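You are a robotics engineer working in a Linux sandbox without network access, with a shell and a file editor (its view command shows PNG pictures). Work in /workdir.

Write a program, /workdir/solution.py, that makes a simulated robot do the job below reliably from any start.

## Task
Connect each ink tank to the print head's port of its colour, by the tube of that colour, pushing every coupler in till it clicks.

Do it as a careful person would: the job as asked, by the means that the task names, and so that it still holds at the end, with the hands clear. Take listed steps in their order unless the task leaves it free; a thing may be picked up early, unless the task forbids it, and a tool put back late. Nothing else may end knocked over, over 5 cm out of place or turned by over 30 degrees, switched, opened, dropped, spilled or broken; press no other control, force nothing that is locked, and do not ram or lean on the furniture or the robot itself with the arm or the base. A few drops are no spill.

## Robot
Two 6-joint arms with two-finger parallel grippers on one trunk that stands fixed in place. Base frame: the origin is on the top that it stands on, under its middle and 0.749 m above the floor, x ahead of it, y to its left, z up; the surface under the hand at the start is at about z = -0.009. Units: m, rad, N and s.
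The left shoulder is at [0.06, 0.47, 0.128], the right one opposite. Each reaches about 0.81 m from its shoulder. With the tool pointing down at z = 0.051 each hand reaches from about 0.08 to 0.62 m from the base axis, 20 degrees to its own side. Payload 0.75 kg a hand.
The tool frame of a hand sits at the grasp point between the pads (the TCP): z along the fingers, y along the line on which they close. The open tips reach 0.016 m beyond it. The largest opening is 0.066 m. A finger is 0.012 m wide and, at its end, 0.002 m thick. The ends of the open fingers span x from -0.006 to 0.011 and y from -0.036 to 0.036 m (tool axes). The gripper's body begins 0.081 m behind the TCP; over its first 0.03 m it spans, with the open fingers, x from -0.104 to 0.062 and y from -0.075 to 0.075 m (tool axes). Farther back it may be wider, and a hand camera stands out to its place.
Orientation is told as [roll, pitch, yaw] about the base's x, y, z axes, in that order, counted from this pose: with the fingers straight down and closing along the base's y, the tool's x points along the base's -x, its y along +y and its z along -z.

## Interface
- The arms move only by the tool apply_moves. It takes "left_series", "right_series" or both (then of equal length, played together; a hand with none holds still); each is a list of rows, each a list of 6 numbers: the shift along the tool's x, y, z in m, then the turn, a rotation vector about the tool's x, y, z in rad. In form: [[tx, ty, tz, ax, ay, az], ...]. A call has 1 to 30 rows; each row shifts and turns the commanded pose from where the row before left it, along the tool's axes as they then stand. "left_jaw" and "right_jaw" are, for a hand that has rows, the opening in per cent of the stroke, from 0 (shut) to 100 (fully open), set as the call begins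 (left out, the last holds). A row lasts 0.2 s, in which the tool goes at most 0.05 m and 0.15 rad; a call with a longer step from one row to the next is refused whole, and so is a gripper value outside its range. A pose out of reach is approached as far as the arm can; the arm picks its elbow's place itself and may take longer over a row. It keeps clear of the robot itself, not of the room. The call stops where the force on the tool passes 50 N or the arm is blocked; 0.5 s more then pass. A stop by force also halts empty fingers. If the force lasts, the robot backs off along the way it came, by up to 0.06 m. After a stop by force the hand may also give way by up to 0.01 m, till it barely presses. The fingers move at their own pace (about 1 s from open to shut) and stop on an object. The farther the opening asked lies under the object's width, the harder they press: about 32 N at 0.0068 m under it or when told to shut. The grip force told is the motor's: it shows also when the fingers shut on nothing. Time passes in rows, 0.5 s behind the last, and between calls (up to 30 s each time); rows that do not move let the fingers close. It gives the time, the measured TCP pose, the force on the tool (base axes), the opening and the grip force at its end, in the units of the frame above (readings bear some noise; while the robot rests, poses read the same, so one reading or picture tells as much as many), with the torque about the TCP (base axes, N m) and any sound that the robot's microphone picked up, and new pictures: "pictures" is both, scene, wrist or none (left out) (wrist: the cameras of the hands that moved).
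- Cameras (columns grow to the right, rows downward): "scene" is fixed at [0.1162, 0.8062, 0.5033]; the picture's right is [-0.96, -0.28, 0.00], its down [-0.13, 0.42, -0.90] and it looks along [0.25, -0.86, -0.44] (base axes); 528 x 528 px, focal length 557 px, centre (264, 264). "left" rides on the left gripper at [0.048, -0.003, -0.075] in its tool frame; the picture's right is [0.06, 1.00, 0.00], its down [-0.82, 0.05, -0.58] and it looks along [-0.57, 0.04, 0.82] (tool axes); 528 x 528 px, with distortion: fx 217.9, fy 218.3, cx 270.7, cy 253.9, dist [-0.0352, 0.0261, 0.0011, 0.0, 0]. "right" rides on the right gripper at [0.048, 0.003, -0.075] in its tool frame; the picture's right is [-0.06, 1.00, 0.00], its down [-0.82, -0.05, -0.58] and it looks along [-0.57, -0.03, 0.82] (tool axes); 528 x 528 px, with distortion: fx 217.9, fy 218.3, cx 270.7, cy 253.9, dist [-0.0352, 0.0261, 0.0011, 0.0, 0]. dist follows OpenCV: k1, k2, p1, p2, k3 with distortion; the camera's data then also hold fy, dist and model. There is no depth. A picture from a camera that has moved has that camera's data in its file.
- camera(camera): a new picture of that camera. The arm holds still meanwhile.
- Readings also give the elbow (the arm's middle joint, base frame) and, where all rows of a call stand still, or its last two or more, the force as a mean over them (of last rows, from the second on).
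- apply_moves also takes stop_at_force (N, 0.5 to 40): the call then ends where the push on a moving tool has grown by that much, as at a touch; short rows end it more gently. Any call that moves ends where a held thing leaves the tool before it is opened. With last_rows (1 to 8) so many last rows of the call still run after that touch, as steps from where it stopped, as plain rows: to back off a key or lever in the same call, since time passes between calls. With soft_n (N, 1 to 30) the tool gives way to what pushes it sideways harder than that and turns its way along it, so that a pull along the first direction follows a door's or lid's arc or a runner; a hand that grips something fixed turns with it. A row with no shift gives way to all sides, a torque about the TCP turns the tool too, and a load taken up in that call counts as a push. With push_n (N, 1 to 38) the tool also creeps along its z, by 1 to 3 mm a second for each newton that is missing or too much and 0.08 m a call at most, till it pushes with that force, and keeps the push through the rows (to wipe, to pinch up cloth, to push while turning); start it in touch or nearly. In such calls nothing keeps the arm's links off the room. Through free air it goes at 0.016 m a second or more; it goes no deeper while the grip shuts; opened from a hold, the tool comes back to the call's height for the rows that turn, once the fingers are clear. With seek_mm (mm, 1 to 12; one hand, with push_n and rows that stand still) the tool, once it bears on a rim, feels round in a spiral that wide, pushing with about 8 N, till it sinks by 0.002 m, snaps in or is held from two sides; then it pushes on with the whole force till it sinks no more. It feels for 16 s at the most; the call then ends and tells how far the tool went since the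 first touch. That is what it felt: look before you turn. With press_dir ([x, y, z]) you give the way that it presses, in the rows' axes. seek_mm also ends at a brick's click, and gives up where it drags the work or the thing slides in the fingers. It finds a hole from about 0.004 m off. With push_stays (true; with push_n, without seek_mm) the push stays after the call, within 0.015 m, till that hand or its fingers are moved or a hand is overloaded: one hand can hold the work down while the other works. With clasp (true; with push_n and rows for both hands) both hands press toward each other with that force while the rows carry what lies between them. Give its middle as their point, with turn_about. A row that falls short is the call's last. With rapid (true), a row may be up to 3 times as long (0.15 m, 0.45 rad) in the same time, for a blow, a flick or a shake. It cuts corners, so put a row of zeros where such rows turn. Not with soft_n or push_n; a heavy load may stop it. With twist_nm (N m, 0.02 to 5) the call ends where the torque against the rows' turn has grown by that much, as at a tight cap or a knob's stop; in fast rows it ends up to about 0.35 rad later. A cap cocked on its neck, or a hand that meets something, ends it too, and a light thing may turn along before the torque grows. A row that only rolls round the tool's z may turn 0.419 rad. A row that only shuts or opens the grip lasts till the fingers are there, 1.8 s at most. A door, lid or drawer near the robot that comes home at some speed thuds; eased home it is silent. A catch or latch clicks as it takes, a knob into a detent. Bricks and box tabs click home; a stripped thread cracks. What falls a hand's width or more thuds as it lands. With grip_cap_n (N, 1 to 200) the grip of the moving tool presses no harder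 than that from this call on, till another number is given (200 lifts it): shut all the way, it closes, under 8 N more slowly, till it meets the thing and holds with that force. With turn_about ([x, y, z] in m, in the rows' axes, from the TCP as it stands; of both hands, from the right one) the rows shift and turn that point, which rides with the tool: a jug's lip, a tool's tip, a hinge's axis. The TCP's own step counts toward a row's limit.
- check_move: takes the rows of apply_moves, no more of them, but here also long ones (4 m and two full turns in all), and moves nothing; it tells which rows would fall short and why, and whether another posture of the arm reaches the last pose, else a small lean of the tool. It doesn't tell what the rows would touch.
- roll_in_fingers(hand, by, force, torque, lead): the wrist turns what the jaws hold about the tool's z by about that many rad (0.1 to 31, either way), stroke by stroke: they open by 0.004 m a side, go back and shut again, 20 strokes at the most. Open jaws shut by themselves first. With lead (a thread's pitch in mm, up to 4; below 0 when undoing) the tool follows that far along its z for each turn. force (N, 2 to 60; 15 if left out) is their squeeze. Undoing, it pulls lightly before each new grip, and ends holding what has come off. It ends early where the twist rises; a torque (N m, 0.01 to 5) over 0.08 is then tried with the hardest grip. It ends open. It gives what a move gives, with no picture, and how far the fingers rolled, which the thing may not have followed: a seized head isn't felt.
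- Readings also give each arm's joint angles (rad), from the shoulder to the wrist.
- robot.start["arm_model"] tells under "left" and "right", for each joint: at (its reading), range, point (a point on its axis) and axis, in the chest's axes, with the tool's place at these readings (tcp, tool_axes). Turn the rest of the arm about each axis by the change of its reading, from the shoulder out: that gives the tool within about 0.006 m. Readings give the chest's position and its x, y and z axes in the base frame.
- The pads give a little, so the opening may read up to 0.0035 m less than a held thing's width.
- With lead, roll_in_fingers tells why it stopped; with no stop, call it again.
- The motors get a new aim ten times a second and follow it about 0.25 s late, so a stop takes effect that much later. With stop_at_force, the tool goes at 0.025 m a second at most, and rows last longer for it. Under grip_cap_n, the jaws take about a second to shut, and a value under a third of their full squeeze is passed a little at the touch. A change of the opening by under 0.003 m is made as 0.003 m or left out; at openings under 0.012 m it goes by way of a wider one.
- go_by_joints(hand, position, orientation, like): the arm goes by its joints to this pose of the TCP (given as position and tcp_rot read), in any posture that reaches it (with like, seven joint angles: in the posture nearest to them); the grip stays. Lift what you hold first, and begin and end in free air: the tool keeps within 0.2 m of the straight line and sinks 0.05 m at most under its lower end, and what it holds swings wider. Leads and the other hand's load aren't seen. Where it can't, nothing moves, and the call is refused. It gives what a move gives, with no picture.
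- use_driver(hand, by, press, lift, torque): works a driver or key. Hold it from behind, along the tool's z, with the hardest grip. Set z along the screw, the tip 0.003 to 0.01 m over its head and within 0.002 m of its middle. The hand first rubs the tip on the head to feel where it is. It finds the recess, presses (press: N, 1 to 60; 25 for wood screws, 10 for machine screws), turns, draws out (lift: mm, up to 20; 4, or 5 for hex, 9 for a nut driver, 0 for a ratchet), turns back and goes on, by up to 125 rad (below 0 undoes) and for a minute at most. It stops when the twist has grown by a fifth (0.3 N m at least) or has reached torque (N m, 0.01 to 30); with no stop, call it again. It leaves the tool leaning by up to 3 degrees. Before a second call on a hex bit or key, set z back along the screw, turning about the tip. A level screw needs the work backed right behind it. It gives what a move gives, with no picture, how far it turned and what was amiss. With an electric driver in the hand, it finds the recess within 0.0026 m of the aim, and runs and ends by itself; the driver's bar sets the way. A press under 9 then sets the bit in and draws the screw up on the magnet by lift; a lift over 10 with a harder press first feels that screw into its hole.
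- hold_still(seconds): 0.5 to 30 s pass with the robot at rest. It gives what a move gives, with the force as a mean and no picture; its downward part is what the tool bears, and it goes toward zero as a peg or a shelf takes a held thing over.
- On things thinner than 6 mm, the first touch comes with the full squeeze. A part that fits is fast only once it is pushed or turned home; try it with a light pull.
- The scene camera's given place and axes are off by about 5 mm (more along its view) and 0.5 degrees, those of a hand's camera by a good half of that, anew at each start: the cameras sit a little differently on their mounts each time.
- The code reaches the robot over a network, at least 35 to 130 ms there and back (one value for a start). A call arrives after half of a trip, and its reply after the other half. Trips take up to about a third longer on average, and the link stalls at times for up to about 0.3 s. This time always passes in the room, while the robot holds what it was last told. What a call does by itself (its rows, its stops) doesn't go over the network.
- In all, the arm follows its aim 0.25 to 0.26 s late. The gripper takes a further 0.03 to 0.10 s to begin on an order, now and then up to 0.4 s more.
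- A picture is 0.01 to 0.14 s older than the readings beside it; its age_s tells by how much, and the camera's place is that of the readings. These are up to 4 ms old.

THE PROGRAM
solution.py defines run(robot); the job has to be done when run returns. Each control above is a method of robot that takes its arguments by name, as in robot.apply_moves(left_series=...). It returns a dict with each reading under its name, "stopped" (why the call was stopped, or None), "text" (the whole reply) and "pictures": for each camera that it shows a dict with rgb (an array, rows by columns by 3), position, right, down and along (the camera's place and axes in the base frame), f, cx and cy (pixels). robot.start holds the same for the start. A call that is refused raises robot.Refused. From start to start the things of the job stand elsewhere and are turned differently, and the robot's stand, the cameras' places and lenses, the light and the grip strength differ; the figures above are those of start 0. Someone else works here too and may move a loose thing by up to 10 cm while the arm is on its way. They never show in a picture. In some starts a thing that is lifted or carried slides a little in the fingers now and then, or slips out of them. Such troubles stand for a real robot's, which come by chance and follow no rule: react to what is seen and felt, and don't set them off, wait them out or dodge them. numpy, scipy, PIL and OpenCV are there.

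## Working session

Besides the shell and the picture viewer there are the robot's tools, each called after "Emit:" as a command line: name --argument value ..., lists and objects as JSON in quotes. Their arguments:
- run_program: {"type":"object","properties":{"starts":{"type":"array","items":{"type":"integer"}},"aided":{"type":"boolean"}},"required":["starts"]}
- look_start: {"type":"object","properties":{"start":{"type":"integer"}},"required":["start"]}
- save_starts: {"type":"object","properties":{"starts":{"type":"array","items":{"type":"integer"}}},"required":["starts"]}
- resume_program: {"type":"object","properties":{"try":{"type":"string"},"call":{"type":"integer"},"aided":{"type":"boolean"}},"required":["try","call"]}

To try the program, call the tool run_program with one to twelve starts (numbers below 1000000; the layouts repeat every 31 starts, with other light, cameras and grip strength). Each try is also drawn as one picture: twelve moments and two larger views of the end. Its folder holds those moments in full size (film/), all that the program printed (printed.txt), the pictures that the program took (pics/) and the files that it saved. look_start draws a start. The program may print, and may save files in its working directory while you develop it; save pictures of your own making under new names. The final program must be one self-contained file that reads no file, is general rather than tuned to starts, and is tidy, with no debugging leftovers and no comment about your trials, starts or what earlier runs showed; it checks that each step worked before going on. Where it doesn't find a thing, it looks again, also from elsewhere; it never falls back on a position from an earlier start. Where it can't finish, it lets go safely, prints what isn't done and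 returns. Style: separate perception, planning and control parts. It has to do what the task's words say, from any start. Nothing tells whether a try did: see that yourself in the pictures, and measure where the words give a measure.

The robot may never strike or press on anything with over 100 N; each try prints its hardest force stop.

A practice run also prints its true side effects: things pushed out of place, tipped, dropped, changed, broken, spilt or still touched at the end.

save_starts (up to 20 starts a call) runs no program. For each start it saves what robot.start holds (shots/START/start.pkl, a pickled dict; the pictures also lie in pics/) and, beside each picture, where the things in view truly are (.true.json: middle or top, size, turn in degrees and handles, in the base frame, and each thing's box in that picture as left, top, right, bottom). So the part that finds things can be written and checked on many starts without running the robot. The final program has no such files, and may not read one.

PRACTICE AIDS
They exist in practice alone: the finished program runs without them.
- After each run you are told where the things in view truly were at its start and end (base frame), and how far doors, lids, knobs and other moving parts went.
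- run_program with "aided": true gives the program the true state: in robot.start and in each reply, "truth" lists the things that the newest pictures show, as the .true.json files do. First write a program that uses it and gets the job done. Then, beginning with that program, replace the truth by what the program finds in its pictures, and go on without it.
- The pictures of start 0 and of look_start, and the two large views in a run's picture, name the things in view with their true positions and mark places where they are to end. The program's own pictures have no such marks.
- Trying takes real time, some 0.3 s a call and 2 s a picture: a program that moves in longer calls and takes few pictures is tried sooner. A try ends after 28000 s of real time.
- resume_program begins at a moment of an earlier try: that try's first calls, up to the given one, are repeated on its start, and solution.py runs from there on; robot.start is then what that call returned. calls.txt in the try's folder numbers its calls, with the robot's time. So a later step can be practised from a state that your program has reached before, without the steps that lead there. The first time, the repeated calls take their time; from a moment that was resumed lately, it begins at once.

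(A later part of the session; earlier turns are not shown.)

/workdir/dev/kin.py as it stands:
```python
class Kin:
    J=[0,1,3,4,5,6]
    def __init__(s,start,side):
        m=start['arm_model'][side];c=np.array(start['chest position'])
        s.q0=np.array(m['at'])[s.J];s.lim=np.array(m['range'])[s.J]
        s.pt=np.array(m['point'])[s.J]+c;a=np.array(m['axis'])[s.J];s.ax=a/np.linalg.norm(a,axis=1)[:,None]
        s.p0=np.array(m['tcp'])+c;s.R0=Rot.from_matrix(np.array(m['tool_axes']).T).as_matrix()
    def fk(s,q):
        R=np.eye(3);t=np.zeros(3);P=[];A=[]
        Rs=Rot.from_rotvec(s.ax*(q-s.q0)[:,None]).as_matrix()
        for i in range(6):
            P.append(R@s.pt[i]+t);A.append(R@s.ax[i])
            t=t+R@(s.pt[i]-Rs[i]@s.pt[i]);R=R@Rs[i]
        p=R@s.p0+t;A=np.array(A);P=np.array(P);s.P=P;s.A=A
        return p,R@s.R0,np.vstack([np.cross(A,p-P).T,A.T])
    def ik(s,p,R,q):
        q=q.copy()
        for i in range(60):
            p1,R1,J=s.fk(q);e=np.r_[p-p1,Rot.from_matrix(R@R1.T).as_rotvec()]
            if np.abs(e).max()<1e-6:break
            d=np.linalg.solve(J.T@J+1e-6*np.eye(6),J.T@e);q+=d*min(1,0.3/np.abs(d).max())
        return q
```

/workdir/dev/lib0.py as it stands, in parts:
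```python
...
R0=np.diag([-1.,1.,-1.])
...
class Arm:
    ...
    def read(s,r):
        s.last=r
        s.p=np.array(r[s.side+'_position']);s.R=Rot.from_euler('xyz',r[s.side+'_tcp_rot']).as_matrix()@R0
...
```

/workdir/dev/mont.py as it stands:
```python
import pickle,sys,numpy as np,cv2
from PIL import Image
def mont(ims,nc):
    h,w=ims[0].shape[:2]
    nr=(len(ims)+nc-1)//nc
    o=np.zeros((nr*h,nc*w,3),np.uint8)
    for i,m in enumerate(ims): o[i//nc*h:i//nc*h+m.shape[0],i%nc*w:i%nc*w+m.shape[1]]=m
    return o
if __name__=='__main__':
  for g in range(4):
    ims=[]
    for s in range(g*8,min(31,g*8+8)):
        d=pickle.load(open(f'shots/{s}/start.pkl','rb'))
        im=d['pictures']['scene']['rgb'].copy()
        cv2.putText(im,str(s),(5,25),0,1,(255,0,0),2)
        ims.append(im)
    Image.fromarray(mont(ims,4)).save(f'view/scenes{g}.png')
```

```bash
cd /workdir; cat > dev/an2.py <<'E'
exec(open('dev/lib0.py').read());exec(open('dev/kin.py').read())
np.set_printoptions(precision=2,suppress=True,linewidth=200,formatter={'float':lambda x:'%6.1f'%x})
st,out=pickle.load(open(f'runs/004_start0/log.pkl','rb'))
for side in ('left','right'):
    K=Kin(st,side);ql=None
    for sd,cp,cR,r in [o for o in out if o[0]==side][:22]:
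        q=np.array(r[side+'_joint angles'])[K.J]
        p=np.array(r[side+'_position']);R=Rot.from_euler('xyz',r[side+'_tcp_rot']).as_matrix()@R0
        p1,R1,J=K.fk(q)
        qc=K.ik(cp,cR,q);qm=K.ik(p,R,q)
        if ql is not None: print(''.join('+' if a>0.002 else '-' if a<-.002 else '0' for a in q-ql),(qc-qm)*1000,10*J.T@np.r_[r[side+'_wrist_force'],r[side+'_moment']],'%.2f %.2f'%(q[2],q[4]))
        ql=q
E
python dev/an2.py; grep ' left' runs/004_start0/printed.txt | head -14 | cut -c1-130
```

```text
0+-++- [  -5.8   12.2  -14.7    1.3    7.2   -8.3] [  -1.0    1.9   16.8    3.3    6.4    0.2] 2.22 1.40
-+-++- [  -1.1    8.6  -10.1    2.1    2.8    0.3] [   6.0    8.8   27.7   -0.7   16.2   -0.2] 1.35 1.40
0+0+-- [  -0.6    3.2    3.9    5.4  -14.8   -3.0] [   4.3    5.4   18.8   -0.2   13.5    0.1] 1.35 1.39
--+-+- [  -4.0  -21.1    9.1   -8.7   -4.4   -1.4] [   8.3   -1.4  -21.9    0.4  -15.8    0.4] 1.71 1.41
+0+-++ [   3.7  -15.5    9.5  -12.2   -0.4    4.6] [   8.6   -1.1  -21.7   -1.1  -16.3   -0.1] 1.72 1.44
++-+++ [  -3.6   14.0  -19.1    6.9    9.0   -3.6] [  -4.9    5.4   27.2    0.4   13.0   -0.2] 1.70 1.60
0++0-- [  -5.7    4.7    6.6    2.5   -9.7   -9.8] [   1.4   -2.9   -8.3    0.1   -2.3    0.1] 1.72 1.55
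-+-++- [  -8.5    0.6    7.1    7.8   -8.7   -8.5] [   3.4   15.2   35.3    1.1   27.3    0.3] 0.81 1.76
-+--++ [  -8.1   -6.4   22.0   -0.4  -19.3   -0.8] [  -2.9   19.5   36.4   -0.1   26.4   -0.2] 0.79 1.76
--+--+ [  -3.2  -33.4    8.0    2.7    2.6    4.5] [   3.3   -2.3  -28.9    0.2  -22.4   -0.0] 1.23 1.73
--++-- [  -3.5  -34.1   13.4    2.8  -10.5   -6.2] [   6.4   -3.1  -29.4    1.0  -20.6    0.2] 1.28 1.68
++--+- [   2.1  -33.9   74.5    0.5  -31.6    2.4] [   1.2   -1.0   -1.7    0.6   -2.1   -0.2] 0.24 2.10
0++0-0 [   6.9  -19.3   12.7   23.3   20.9   -0.8] [  -3.3   -0.7   -2.8   -0.4   -4.5   -0.2] 0.26 2.09
+-+--- [   2.4   -7.4  -53.3   41.6   59.0  -52.8] [   0.4   -3.1  -23.3   -4.5  -10.5    0.0] 2.41 0.99
0-0++- [  -2.7   -0.6  -67.7   36.8   69.8  -49.5] [   3.5    5.6    1.8    2.5   -5.6    0.3] 2.41 1.02
-+-++- [   2.8   31.1  -76.5   21.6   74.0  -12.5] [  -1.4    3.0   17.8   -1.7    8.0   -0.1] 2.04 1.23
+0+-++ [   7.2   16.4  -55.3   18.6   64.1  -10.1] [   0.7   -6.9  -17.7    1.5   -6.5    0.4] 2.06 1.23
--+--- [   6.3   -0.2  -52.7   10.8   68.0  -15.0] [   0.9   -1.6  -21.9    0.6  -11.7    0.1] 2.37 1.15
+00++- [  10.6   22.8  -73.6   17.8   78.7  -13.2] [  -1.6    4.6   17.7   -2.1    5.7   -0.4] 2.37 1.16
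++-+++ [   9.4   40.0  -87.2   22.6   71.0    1.6] [  -2.8    5.9   26.7   -2.7   14.5   -0.1] 1.60 1.38
-+-++- [   6.4   38.8  -88.4   16.9   76.2    1.5] [   3.2    8.4   29.1   -0.5   16.1   -0.1] 1.50 1.41
-0++-- [   2.1  -10.3    7.8   -1.9   -5.5    8.1] [   3.7   -2.0  -21.1    4.0  -11.3    0.1] 2.00 1.04
++--++ [   3.9   12.3   -8.4   -0.2   10.8    1.7] [   1.2    3.5   19.5   -0.5    9.9    0.2] 1.86 1.22
++-0+0 [   6.1   14.6  -11.2    3.8    9.9    2.6] [   2.8    6.3   22.9   -1.0   11.8   -0.1] 1.78 1.28
-+--+- [   9.8    9.8  -14.8  -17.3   13.8    9.9] [   2.2    7.3   22.2    0.2    8.5    0.3] 1.75 1.54
-0--++ [   7.8    1.3  -11.2  -14.4   10.5   18.6] [   2.8    6.4   18.9    0.9    7.4    0.1] 1.73 1.57
+-+--+ [   7.8   21.3   -6.0   -1.6    9.3    5.2] [  -2.1   -1.5    5.3    0.6    3.2   -0.1] 2.08 1.16
-++--+ [  -8.1   22.6    3.6   -6.4  -11.1    1.8] [  -0.7   -8.8  -10.0   -2.2    0.1    0.3] 2.15 1.06
---+++ [  -0.4   -8.8   -9.2   -1.1    3.8    7.3] [  -1.1   11.5    8.6   -1.7   -2.4   -0.5] 2.01 1.21
-0-++- [  -0.8    1.0  -12.0   -1.3    6.7    1.5] [   0.7   10.4   15.5   -0.5    3.0   -0.1] 2.00 1.22
-+--+- [   4.3   15.2   -9.0   -9.1    2.1    7.3] [   4.2    5.3   20.5    2.3   10.3    0.2] 1.69 1.39
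-+-0+- [   4.7   14.9  -10.4  -10.6    2.5    9.4] [   3.2    2.5   20.9    1.8   12.5    0.3] 1.62 1.44
-+++-+ [   4.7   -0.9    3.9   -5.7   -4.1   13.0] [  -2.5   -1.1  -15.2    0.9   -8.4   -0.3] 1.77 1.24
+0-+++ [   8.9  -12.8  -11.2   -3.5    2.2   11.9] [  -1.7   15.4   11.6   -3.6   -1.4    0.3] 1.76 1.25
+-+-++ [  13.0  -10.9   -8.2   -9.3    2.4   16.2] [   3.4   14.2   12.0    1.1   -1.0   -0.6] 1.76 1.35
--++-- [   2.3  -11.7    7.3   -1.6   -5.9    4.4] [  -0.6    0.9  -17.8    0.5  -11.2    0.1] 1.77 1.34
-+---- [   7.5   13.4   -0.3  -16.9    3.4    4.3] [   1.4   -5.7   -8.2    0.5   -1.5    0.1] 1.77 1.28
-00--- [   6.0   18.1  -14.3  -17.3    8.4    7.9] [  -3.0   -3.5    2.4   -0.7    4.9    0.3] 1.77 1.28
++++-+ [   1.0   -0.6   -0.8    0.7    4.0    3.0] [  -1.4   -4.3  -20.1    0.9  -10.0    0.1] 1.89 0.89
-0-+0- [  -4.4    7.4  -14.3    2.9    0.8   -4.1] [   3.6    4.7   13.8    0.2    7.1   -0.1] 1.87 0.89
--+-+- [  -0.8   -3.9   -6.1  -17.1   11.0    5.6] [   1.3    1.2  -21.1    2.3  -15.0    0.0] 2.01 0.96
+0+--+ [   5.7   19.4    1.3  -18.6   -3.4   19.1] [  -1.4   -5.4   -8.6    0.3   -2.3    0.3] 2.05 0.89
 left t 6.0 cmd [0.2231 0.312  0.1374] err [ 1.1345 -1.4273 -0.3198] rot [-0.1   0.07  0.07] F [2.7, -4.0, 3.4] gap 0.0659 None 2.
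 left t 6.7 cmd [0.2275 0.3067 0.1432] err [-2.2293  1.7422 -1.131 ] rot [-0.31 -0.28 -0.06] F [-2.9, 3.8, -2.0] gap 0.0659 None 0
 left t 9.5 cmd [0.3261 0.0861 0.1544] err [-1.3486  1.5818  0.8803] rot [ 0.01 -0.14 -0.07] F [-6.1, 6.5, -2.8] gap 0.0659 None 2
 left t 10.3 cmd [0.3265 0.0832 0.1466] err [-0.7458  2.1064  2.3993] rot [ 0.53  0.06 -0.03] F [-4.0, 4.2, -1.0] gap 0.0659 None 
 left t 12.4 cmd [0.3539 0.2337 0.1649] err [-0.8652 -3.6765 -5.8472] rot [0.41 0.91 0.07] F [4.0, -6.1, 0.6] gap 0.0659 None 1.7s
 left t 13.2 cmd [0.3496 0.2358 0.1671] err [ 0.7568 -2.3129 -4.1204] rot [-0.03  0.85  0.17] F [4.1, -6.0, 0.5] gap 0.0659 None 0
 left t 15.4 cmd [0.2063 0.165  0.1551] err [-0.9349  3.2938 -0.0203] rot [-0.12 -0.47 -0.22] F [-2.1, 8.2, -2.8] gap 0.0659 None 
 left t 16.1 cmd [0.208  0.1661 0.1428] err [-1.3095 -0.5964  3.7532] rot [-0.12 -0.37  0.28] F [0.5, -2.3, 1.4] gap 0.0659 None 0
 left t 18.5 cmd [0.3205 0.0318 0.1984] err [-2.7848 -0.7727  2.4448] rot [ 0.27 -0.36  0.08] F [-8.0, 12.2, -5.4] gap 0.0659 None
 left t 19.3 cmd [0.3294 0.035  0.1902] err [-3.6965 -2.0812  3.2271] rot [ 0.16  0.13 -0.38] F [-6.7, 12.2, -5.8] gap 0.0659 None
 left t 22.3 cmd [0.3402 0.1452 0.1329] err [  0.8541  -2.3684 -12.5858] rot [ 1.08  0.77 -0.46] F [7.0, -9.3, 0.2] gap 0.0659 Non
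 left t 23.1 cmd [0.3408 0.1479 0.1231] err [ -0.087   -1.3963 -10.7639] rot [1.53 0.91 0.14] F [6.5, -9.8, 0.6] gap 0.0659 None 0
 left t 25.3 cmd [0.3542 0.0327 0.1579] err [ 1.1127 -0.8837  1.4345] rot [-0.53 -0.15  0.36] F [0.9, -1.8, 0.6] gap 0.0659 None 1
 left t 26.1 cmd [0.3512 0.0246 0.1654] err [  3.4879   7.7245 -11.3879] rot [-0.21 -1.32  0.82] F [2.3, -2.4, 0.6] gap 0.0659 Non
```

```bash
cd /workdir; cat > dev/an3.py <<'E'
import pickle,re
seen=set()
for s in (0,9,1):
  st,out=pickle.load(open(f'runs/004_start{s}/log.pkl','rb'))
  for i,(sd,cp,cR,r) in enumerate(out):
    for l in r['text'].split('\n'):
        if not re.match(r'(t:|left_|right_|chest|(left|right) joints allow)',l) and s==0 and 'mean' not in l: print(s,i,l)
print(out[0][3]['text'][-400:])
E
python dev/an3.py; grep ' left' runs/004_start0/printed.txt | sed -n '14,44p' | cut -c1-110
```

```text
0 13 left hand out of reach, approached as far as the arm can: row 1 (row 1: the arm is stretched; short by 0.012 m and 0.035 rad)
8, 1.5, 2.6]
right_mean force: [5.56, 1.39, 3.35]
right_moment: [-0.1, 0.13, -0.02]
right_finger_gap: 0.0661
right_gripper_force: 0.0
right_joint angles: [0.188, -0.367, 0.0, 1.888, 0.016, 1.63, 0.19]
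right_elbow: [0.0089, -0.48, 0.429]
left joints allow a turn about the tool's z of: [5.061, -0.873]
chest position: [-0.0, 0.0, 0.1281]
chest axes: [[1.0, 0.0, 0.0], [0.0, 1.0, 0.0], [0.0, 0.0, 1.0]]
 left t 26.1 cmd [0.3512 0.0246 0.1654] err [  3.4879   7.7245 -11.3879] rot [-0.21 -1.32  0.82] F [2.3, -2.4,
 left t 29.6 cmd [0.21   0.2689 0.1197] err [  2.9651   6.4793 -14.6409] rot [ 0.08 -1.43  1.07] F [3.7, -5.4,
 left t 30.4 cmd [0.21   0.2734 0.1244] err [  0.2756   7.3235 -17.4249] rot [-0.11 -1.29  0.59] F [0.0, -2.1,
 left t 32.1 cmd [0.2169 0.2016 0.1457] err [  0.0526   9.594  -12.4509] rot [-0.67 -1.93  0.71] F [-2.2, 4.5,
 left t 32.9 cmd [0.2027 0.2049 0.1391] err [  3.1061   6.2659 -10.9381] rot [-0.68 -1.64  0.78] F [1.5, -3.4,
 left t 34.9 cmd [0.2314 0.3286 0.1292] err [  0.1925   4.0506 -14.6859] rot [-0.21 -1.01  0.85] F [4.8, -4.5,
 left t 35.7 cmd [0.2303 0.3218 0.1306] err [ -1.2946   8.5362 -15.5284] rot [-0.38 -1.81  0.92] F [-2.3, 3.1,
 left t 38.0 cmd [0.3064 0.1396 0.1704] err [ 1.0025 12.1249 -9.7822] rot [-0.24 -1.88  0.47] F [-4.5, 6.9, -2
 left t 39.0 cmd [0.3216 0.1243 0.1457] err [-0.2369  9.9717 -9.6199] rot [-0.49 -1.76  0.55] F [-6.1, 6.6, -2
 left t 41.0 cmd [0.2503 0.0896 0.1692] err [  3.5386  10.5332 -20.704 ] rot [ 0.85 -1.17  1.08] F [-1.9, 3.9,
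 left t 41.9 cmd [0.2556 0.0855 0.172 ] err [  1.2186   9.0863 -15.4828] rot [ 0.31 -1.17  0.97] F [-1.3, 2.6,
 left t 45.5 cmd [0.2123 0.151  0.1255] err [  3.4666   5.6428 -18.6397] rot [ 0.51 -1.09  0.77] F [3.5, -7.5,
 left t 46.2 cmd [0.2118 0.1504 0.1307] err [  3.5984   5.6818 -19.0551] rot [ 0.47 -0.96  0.63] F [3.5, -6.1,
 left t 50.2 cmd [0.2643 0.0833 0.2016] err [  0.2382  10.668  -14.1398] rot [ 0.16 -1.46  1.29] F [-1.9, 5.6,
 left t 51.0 cmd [0.2553 0.0794 0.2179] err [  0.343    9.8735 -26.5128] rot [ 1.94 -0.96  1.32] F [0.3, -0.3,
 left t 54.7 cmd [0.2834 0.0881 0.1475] err [ 0.456   8.2611 -9.7668] rot [-0.23 -1.7   0.15] F [-4.5, 8.4, -2
 left t 55.5 cmd [0.2904 0.0948 0.1672] err [ -1.5455   6.6246 -20.9915] rot [ 0.59 -0.75  0.81] F [-2.6, 2.9,
 left t 57.9 cmd [ 0.2806 -0.0141  0.1592] err [ 4.4915  8.947  -9.9286] rot [ 0.03 -1.71  0.89] F [-5.6, 12.1
 left t 58.6 cmd [ 0.2889 -0.0199  0.1475] err [ 2.3952  8.7944 -9.397 ] rot [-0.07 -1.6   0.63] F [-6.8, 11.6
 left t 61.6 cmd [0.3598 0.0718 0.2019] err [  0.1559   5.9486 -26.7853] rot [1.39 0.08 0.85] F [-1.1, 2.4, -4
 left t 62.4 cmd [0.3485 0.064  0.2028] err [  4.1488   7.745  -23.7551] rot [ 1.44 -0.32  0.91] F [8.8, -11.6
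 left t 65.8 cmd [0.2763 0.0247 0.1267] err [  4.7682   6.6328 -24.4008] rot [ 1.   -0.72  0.68] F [4.2, -5.8,
 left t 66.7 cmd [0.2874 0.0263 0.1322] err [  1.7718   8.6517 -27.0849] rot [ 1.63 -0.89  0.19] F [-1.1, 1.5,
 left t 68.4 cmd [0.3252 0.0679 0.109 ] err [  3.7583   5.8563 -22.0253] rot [ 0.92 -0.36  0.37] F [7.0, -8.0,
 left t 69.2 cmd [0.3439 0.0583 0.1061] err [ 0.5869  7.4481 -8.6645] rot [-0.55 -1.08  0.82] F [-5.9, 7.7, -1
 left t 72.6 cmd [0.2913 0.0355 0.2142] err [  1.7097   7.9057 -27.9435] rot [ 1.66 -0.44  0.86] F [-0.8, 1.4,
 left t 73.4 cmd [0.288  0.0361 0.2113] err [  1.8469   7.1388 -24.5125] rot [ 1.12 -0.68  0.55] F [0.0, -0.9,
 left t 75.5 cmd [0.2307 0.1679 0.1541] err [  2.3122   4.2598 -17.4247] rot [ 0.39 -1.16  0.86] F [3.6, -7.0,
 left t 76.3 cmd [0.2232 0.1715 0.1582] err [  3.0708   5.7673 -17.5504] rot [ 0.22 -0.31  0.58] F [6.2, -5.7,
 left t 78.5 cmd [0.2461 0.0142 0.1889] err [  2.4675   9.3995 -10.6133] rot [-0.21 -1.51  0.72] F [-4.7, 10.9
 left t 79.3 cmd [ 0.2401 -0.0012  0.1951] err [ 2.8941  8.7961 -9.5018] rot [-0.26 -1.85  0.8 ] F [-5.8, 10.6
```

```bash
cd /workdir; cat > dev/crop.py <<'E'
import sys,numpy as np,cv2,os
from PIL import Image
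sys.path.insert(0,'/workdir/dev')
from mont import mont
# usage: nc outsize file:cx,cy,half ...
nc=int(sys.argv[1]);S=int(sys.argv[2]);ims=[]
for a in sys.argv[3:]:
    f,c=a.split(':');cx,cy,h=map(int,c.split(','))
    im=np.array(Image.open(f).convert('RGB').crop((cx-h,cy-h,cx+h,cy+h)).resize((S,S),Image.BICUBIC))
    cv2.putText(im,os.path.basename(f)[:-4],(5,15),0,.45,(255,0,0),1);ims.append(im)
Image.fromarray(mont(ims,nc)).save('/workdir/view/m.png')
E
P=runs/003_start0/pics; python dev/crop.py 3 520 $P/002_left.png:450,160,80 $P/002_left.png:270,280,100 $P/047_left.png:265,180,60 $P/047_left.png:468,185,60 $P/046_left.png:50,150,60 $P/003_right.png:273,255,80
```

```text
(no output)
```

View /workdir/view/m.png

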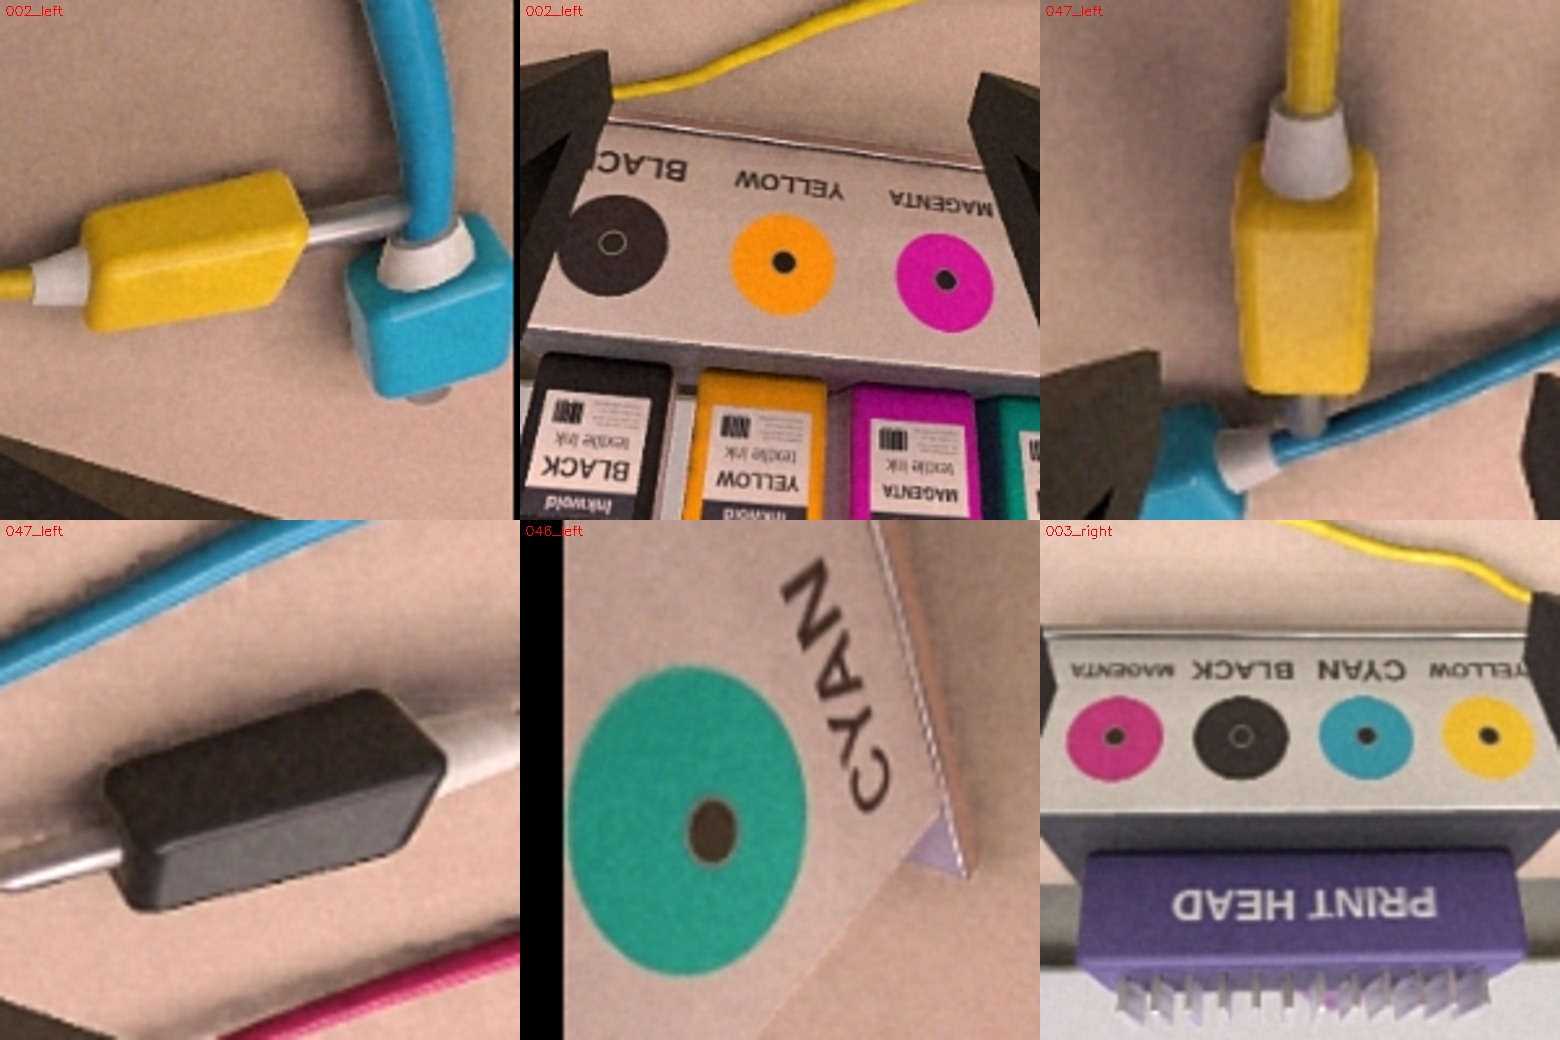

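```bash
cd /workdir; cat > dev/col.py <<'E'
import json,pickle,numpy as np,cv2
from PIL import Image
import sys;sys.path.insert(0,'dev');from mont import mont
C={k:[] for k in ['cyan','magenta','yellow','black','table','finger']};ims=[]
for s in range(31):
    d=pickle.load(open(f'shots/{s}/start.pkl','rb'))
    for c in ['left','right']:
        im=d['pictures'][c]['rgb']
        tab=np.median(im[20:180,100:430].reshape(-1,3),axis=0);C['table'].append(np.r_[tab,tab])
        C['finger'].append(np.r_[np.median(im[440:470,5:40].reshape(-1,3),axis=0),tab])
        for t in json.load(open(f'shots/{s}/pics/000_{c}.true.json'))['things']:
            if 'coupler' in t['name'] and 'box' in t and min(t['box'])>1 and max(t['box'])<526 and t['box'][3]<195:
                b=t['box'];x=(b[0]+b[2])//2;y=(b[1]+b[3])//2
                C[t['name'].split()[0]].append(np.r_[np.median(im[y-1:y+2,x-1:x+2].reshape(-1,3),axis=0),tab])
        if c==['left','right'][s%2] and s<30: ims.append(cv2.resize(im[:360],(396,270),interpolation=cv2.INTER_AREA))
np.set_printoptions(precision=2,suppress=True)
for k,v in C.items():
    v=np.array(v);h=cv2.cvtColor(v[None,:,:3].astype(np.float32)/255,cv2.COLOR_RGB2HSV)[0]
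    print(k,len(v),'HSV',np.percentile(h,[0,10,50,90,100],axis=0).T)
    print('  ratio',np.percentile(v[:,:3]/v[:,3:],[0,10,50,90,100],axis=0).T)
Image.fromarray(mont(ims,5)).save('view/m.png')
E
python dev/col.py
```

```text
cyan 51 HSV [[184.03 191.76 195.26 203.18 204.15]
 [  0.44   0.6    0.74   0.8    0.86]
 [  0.55   0.64   0.75   0.91   0.99]]
  ratio [[0.14 0.18 0.26 0.44 0.61]
 [0.72 0.78 0.91 1.07 1.22]
 [1.08 1.2  1.42 1.72 2.12]]
magenta 24 HSV [[321.3  327.22 334.3  341.62 345.19]
 [  0.52   0.58   0.61   0.75   0.76]
 [  0.69   0.72   0.85   0.99   1.  ]]
  ratio [[0.95 1.04 1.19 1.35 1.39]
 [0.28 0.29 0.51 0.66 0.69]
 [0.67 0.82 1.12 1.32 1.33]]
yellow 39 HSV [[41.21 45.26 48.48 53.74 60.  ]
 [ 0.62  0.69  0.81  0.94  1.  ]
 [ 0.63  0.71  0.91  1.    1.  ]]
  ratio [[0.95 1.   1.17 1.33 1.4 ]
 [0.92 1.   1.13 1.3  1.46]
 [0.   0.1  0.33 0.56 0.68]]
black 53 HSV [[  0.     6.09 174.   339.2  355.  ]
 [  0.     0.02   0.09   0.2    0.28]
 [  0.15   0.19   0.27   0.43   0.53]]
  ratio [[0.2  0.25 0.36 0.56 0.68]
 [0.2  0.26 0.4  0.63 0.79]
 [0.28 0.34 0.49 0.76 1.11]]
table 62 HSV [[14.12 18.37 34.87 50.02 58.64]
 [ 0.12  0.2   0.29  0.46  0.56]
 [ 0.52  0.61  0.75  0.9   1.  ]]
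  ratio [[1. 1. 1. 1. 1.]
 [1. 1. 1. 1. 1.]
 [1. 1. 1. 1. 1.]]
finger 62 HSV [[  0.    30.   316.07 342.77 353.33]
 [  0.07   0.13   0.2    0.31   0.4 ]
 [  0.07   0.09   0.12   0.15   0.18]]
  ratio [[0.1  0.13 0.16 0.19 0.2 ]
 [0.09 0.11 0.15 0.18 0.2 ]
 [0.13 0.16 0.21 0.25 0.29]]
```

View /workdir/view/m.png

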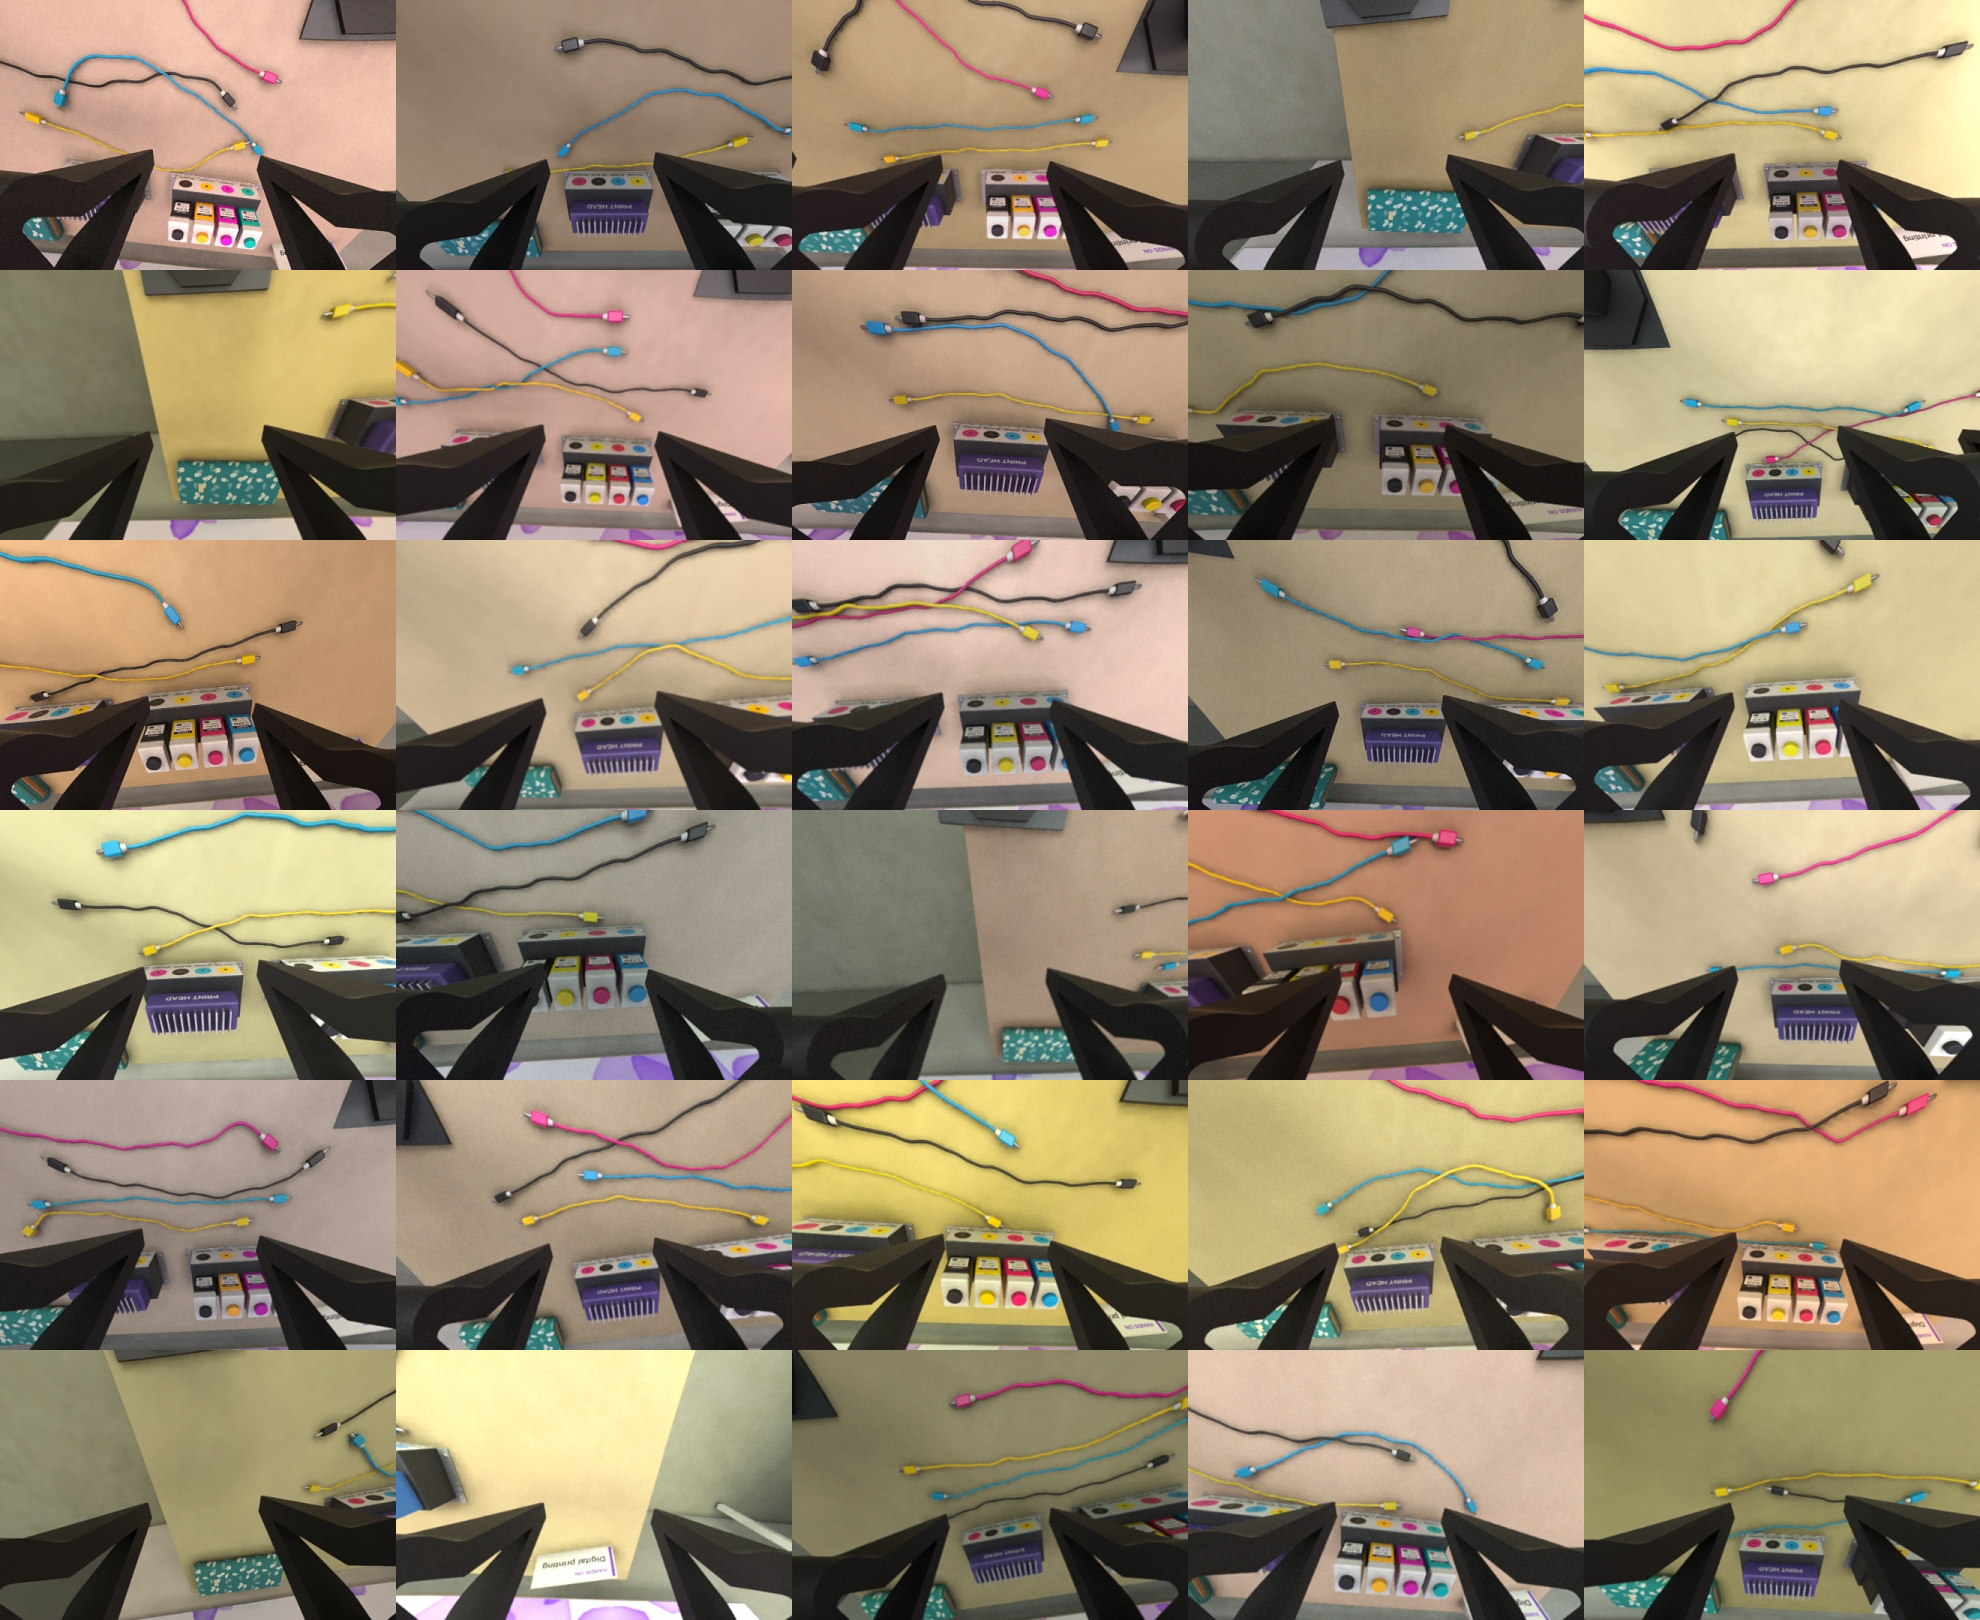

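```bash
cd /workdir; cat > dev/an4.py <<'E'
exec(open('dev/lib0.py').read());exec(open('dev/kin.py').read())
from scipy.optimize import least_squares
np.set_printoptions(precision=1,suppress=True,linewidth=200)
def proj(p,R,t,P):
    X=(P-t)@R
    K=np.array([[p['f'],0,p['cx']],[0,p.get('fy',p['f']),p['cy']],[0,0,1]])
    return cv2.projectPoints(X,np.zeros(3),np.zeros(3),K,np.array(p.get('dist',np.zeros(5)),float))[0][:,0]
for s in (0,9,1):
  st,out=pickle.load(open(f'runs/004_start{s}/log.pkl','rb'))
  T=[t for t in st['truth'] if 'coupler' in t['name'] and 'black' not in t['name']]
  for side in ('left','right'):
    K=Kin(st,side);V=[];ql=K.q0
    for sd,cp,cR,r in out:
        if sd!=side:continue
        q=np.array(r[side+'_joint angles'])[K.J];dq=np.sign(q-ql);ql=q
        if side not in r['pictures']:continue
        p=np.array(r[side+'_position']);R=Rot.from_euler('xyz',r[side+'_tcp_rot']).as_matrix()@R0
        q=K.ik(p,R,q)
        pic=r['pictures'][side];Rc=np.array([pic['right'],pic['down'],pic['along']]).T;tc=pic['position']
        im=pic['rgb'].astype(np.float32);n=im/np.median(im[20:180,100:430].reshape(-1,3),axis=0)
        M={'cyan':(n[...,2]-n[...,0])/(n[...,2]+n[...,0]+.1)>.33,'magenta':(n[...,0]-n[...,1])/(n[...,1]+n[...,0]+.1)>.17,'yellow':(n[...,1]-n[...,2])/(n[...,2]+n[...,1]+.1)>.2}
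        P=[];U=[]
        for t in T:
            c=np.array(t['centre']);z=(c-tc)@Rc[:,2]
            if z<.08 or z>.45:continue
            uv=proj(pic,Rc,tc,c[None])[0]
            k=int(round(.0105*218/z))|1
            m=cv2.morphologyEx(M[t['name'].split()[0]].astype(np.uint8),cv2.MORPH_OPEN,cv2.getStructuringElement(cv2.MORPH_ELLIPSE,(k,k)))
            nn,lab,stt,cen=cv2.connectedComponentsWithStats(m)
            if nn<2:continue
            d=np.linalg.norm(cen[1:]-uv,axis=1);i=d.argmin()
            if d[i]<35 and 25<cen[i+1][0]<500 and 25<cen[i+1][1]<190:P.append(c);U.append(cen[i+1])
        if P:V.append((q,p,R,R.T@Rc,R.T@(tc-p),np.array(P),np.array(U),dq))
    def res(x,mode):
        o=[]
        for q,p,R,Rm,tm,P,U,dq in V:
            if 'j' in mode:
                J=K.fk(q)[2];g=np.cross(K.A,K.P[4]+.4*(p-K.P[4])-K.P)[:,2]
                p,R,_=K.fk(q+x[6:12]+('b' in mode)*x[18:24]*dq+('g' in mode)*x[24:30]*g*4)
            if 't' in mode:p=p+R@x[3:6];R=R@Rot.from_rotvec(x[:3]).as_matrix()
            if 'w' in mode:p=p+x[15:18];R=Rot.from_rotvec(x[12:15]).as_matrix()@R
            o.append((proj(pic,R@Rm,p+R@tm,P)-U).ravel())
        return np.r_[np.concatenate(o),x*10]
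    print(s,side,sum(len(v[5]) for v in V))
    for mode in ('t','tw','tj','tjw','tjb','tjg','tjbg'):
        r=least_squares(res,np.zeros(30),args=(mode,),loss='soft_l1',max_nfev=25);x=r.x
        print('  ',mode,'med %.2f'%np.median(np.abs(r.fun[:-30])),np.degrees(x[:3]),x[3:6]*1000,*([np.degrees(x[6:12])]*('j' in mode)),*([np.degrees(x[12:15]),x[15:18]*1000]*('w' in mode)),*([np.degrees(x[18:24])]*('b' in mode)),*([np.degrees(x[24:30])]*('g' in mode)))
E
python dev/an4.py
```

```text
0 left 21
   t med 4.20 [ 4.5 -3.  -0.3] [15.2  8.5 -2.4]
   tw med 1.25 [-0.   1.3  0.5] [-5.9 -2.2 -6.2] [-2.7 -0.2  0.7] [-6.3 -4.  -3.7]
   tj med 0.64 [-0.3 -0.1 -0.3] [-1.6 -1.  -2.4] [ 0.1 -1.1  1.2  1.5 -2.4  0.3]
   tjw med 0.40 [-0.   0.6  0.2] [-3.9 -1.2 -2.6] [-0.2 -0.9  0.   1.  -1.8 -0.2] [-0.  -0.2  0.7] [-7.9  1.4 -6. ]
   tjb med 0.63 [ 0.2  0.1 -0.4] [-2.2  0.2 -2.3] [ 0.1 -1.   1.2  1.5 -2.4  0.4] [ 0.  -0.1  0.1  0.1  0.3  0.1]
   tjg med 0.64 [-0.3 -0.  -0.3] [-1.7 -1.3  0.6] [ 0.1 -2.5  2.1  1.4 -2.4  0.3] [ 0.  -0.4  0.4 -2.  -2.3  0. ]
   tjbg med 0.47 [ 0.4 -0.1 -0.4] [-1.9  0.  -1.5] [ 0.2 -0.5  2.4  1.4 -2.   0.4] [-0.  -0.1  0.1  0.1  0.3  0.1] [ 0.   0.2  1.3 -1.6 -1.6  0. ]
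0 right 46
   t med 2.60 [-0.2 -1.1  0.2] [-5.5  3.4  7.8]
   tw med 1.26 [0.4 0.2 0.8] [-6.4  3.4 -0.3] [-1.1 -1.3  1.1] [ 0.6  3.8 -6.9]
   tj med 0.99 [-0.1  0.2 -0. ] [-5.8  1.4  0.9] [ 0.5  0.6 -0.  -1.2 -0.8 -0. ]
   tjw med 0.83 [-0.5  0.4 -0.1] [-6.5  0.2  0.8] [ 0.1  0.3 -0.5 -1.3 -0.4 -0.1] [-0.4  0.5  0.2] [-2.7  2.2 -4. ]
   tjb med 0.80 [-0.2  0.5  0.1] [-6.4  1.3  0.7] [ 0.4  0.5  0.2 -1.1 -0.9  0.1] [ 0.   0.1  0.   0.   0.1 -0.4]
   tjg med 1.07 [ 0.   0.5 -0. ] [-6.4  1.7  1.7] [ 0.5  0.2 -1.7 -1.2 -1.  -0. ] [-0.  -0.  -1.7 -1.   2.2 -0. ]
   tjbg med 0.88 [-0.2  0.7  0.1] [-7.2  1.   1.7] [ 0.5  0.9 -1.4 -1.1 -0.8  0.1] [ 0.   0.  -0.   0.   0.  -0.4] [ 0.   0.4 -1.3 -1.2  1.6  0. ]
9 left 19
   t med 4.42 [-3.  -6.   4.1] [ 14.2 -24.5 -19.7]
   tw med 2.06 [ 3.5 -3.3 -2.6] [  8.2   7.6 -10.2] [ 6.3 -0.6 -6.5] [  9.4 -18.4  -9.2]
   tj med 1.02 [ 0.1 -1.3  1.1] [8.5 1.9 0.6] [ 2.3  0.4 -0.4 -4.6 -1.3 -1.1]
   tjw med 0.39 [-0.2 -0.1  1.2] [ 5.2  1.  -2.4] [ 1.8 -0.4 -0.5 -5.4 -1.4 -1.2] [-0.2 -0.3  0.4] [-8.  -1.7 -8.1]
   tjb med 0.69 [ 0.1 -1.4  1.5] [8.6 2.2 1. ] [ 2.2 -0.2  0.1 -4.6 -1.8 -1.5] [-0.  -0.2 -0.1 -0.1  0.1 -1.1]
   tjg med 0.48 [ 0.2 -2.1  1.1] [10.8  1.5  7.6] [ 2.4 -0.3  0.9 -4.7 -0.3 -1.1] [-0.   0.1  1.6 -6.7 -5.9  0. ]
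   tjbg med 0.37 [ 0.8 -2.8  1.4] [12.3  3.2  2.5] [ 2.3  1.9  0.7 -4.6 -0.1 -1.4] [-0.   0.  -0.1  0.1  0.1 -0.8] [ 0.   0.8  1.9 -5.  -4.  -0. ]
9 right 18
   t med 6.98 [-7.4 17.6  4.9] [-40.  -28.3  23.7]
   tw med 1.17 [ 4.9  3.7 -2.1] [-10.3  16.9 -10.3] [ 3.1  2.1 -5.4] [-9.8 -3.6  3.1]
   tj med 0.84 [0.8 1.  0.1] [ 0.2  3.7 -5.9] [-2.1 -0.9  0.9  4.2  0.9  0.1]
   tjw med 0.22 [-0.1  0.3  0.1] [ 3.3  1.2 -4.4] [-1.4 -1.5  0.5  4.5  1.5  0.1] [ 0.2  0.1 -0.2] [ 5.6 -6.8 -7.6]
   tjb med 0.40 [ 0.1 -0.1 -0.1] [ 3.9  2.1 -7.6] [-2.2  0.3 -0.3  4.3  1.8 -0.1] [ 0.1 -0.2 -0.1 -0.   0.   0.2]
   tjg med 0.52 [1.3 1.3 0. ] [-1.4  5.8  3.6] [-1.9 -4.1 -2.   3.9  0.5  0. ] [-0.  -0.7 -3.3 -4.8 -0.9  0. ]
   tjbg med 0.37 [ 0.4  0.7 -0.1] [ 1.   3.3 -1.1] [-1.9 -3.  -2.4  4.   1.2 -0.1] [ 0.1 -0.4 -0.1 -0.  -0.   0.2] [-0.  -1.  -2.7 -3.7  0.4  0. ]
1 left 13
   t med 4.86 [ 2.8  3.2 -1.2] [ 5.5 13.1 19.5]
   tw med 1.46 [-1.7  2.7  3.5] [-6.7 -0.3  4.9] [-4.6  0.4  5. ] [-11.1   0.4  -4.4]
   tj med 0.47 [0.5 1.3 0.5] [-4.8 -0.2  1. ] [-1.4 -0.7  1.4  4.4 -1.5 -0.5]
   tjw med 0.22 [-0.2  1.6  0.8] [-6.6 -1.2  0.6] [-0.9 -0.9  0.9  3.9 -1.4 -0.8] [ 0.1 -0.8  1.1] [-5.1  2.7 -5.4]
   tjb med 0.55 [0.7 1.4 0.6] [-5.3 -0.5 -0.8] [-1.6 -0.2  1.2  4.7 -1.3 -0.6] [ 0.1 -0.   0.1  0.1  0.1  0.4]
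   tjg med 0.40 [0.5 0.5 0.5] [-3.4 -0.   6.6] [-1.2 -2.3  2.   4.1 -0.9 -0.5] [-0.  -0.5  0.6 -4.3 -3.4 -0. ]
   tjbg med 0.29 [ 0.3 -0.8  0.5] [-0.8  0.7 12.1] [-0.9 -4.8  2.1  3.8 -1.1 -0.5] [ 0.  -0.1 -0.3  0.  -0.2  0.1] [ 0.  -1.1 -0.1 -8.3 -3.6 -0. ]
1 right 28
   t med 2.46 [-1.1 -4.2 -1.9] [10.2 -0.2 -5.3]
   tw med 0.99 [-0.  -1.5 -0.1] [ 3.1 -0.8 -6.9] [-0.5 -0.7  1.2] [ 4.1  3.1 -5.6]
   tj med 0.85 [ 0.  -0.1 -0.5] [-0.8 -0.8 -4.1] [ 0.6  0.9 -0.7 -1.3 -0.4 -0.5]
   tjw med 0.50 [ 0.1 -0.2 -0.7] [ 0.1 -0.5 -1.3] [ 0.7  0.5 -0.8 -1.9 -1.1 -0.7] [ 0.6  0.8 -0.1] [-4.8 -5.1  0.9]
   tjb med 0.67 [ 0.4 -0.2 -0.4] [-0.8  0.7 -3.4] [ 0.7  0.4 -0.1 -1.3 -0.8 -0.4] [ 0.   0.3  0.1  0.   0.  -0.3]
   tjg med 0.77 [ 0.5 -0.3 -0.4] [-0.3  0.6 -6.3] [ 0.8 -0.8 -0.9 -1.5 -1.3 -0.4] [-0.  -0.9 -0.9  1.1  2.9 -0. ]
   tjbg med 0.53 [ 0.4 -0.4 -0.4] [ 0.2  0.3 -6. ] [ 0.7  0.6  1.  -1.3 -0.9 -0.4] [ 0.   0.3  0.1  0.   0.  -0.2] [ 0.  -0.1  1.   0.8  0.8 -0. ]
```

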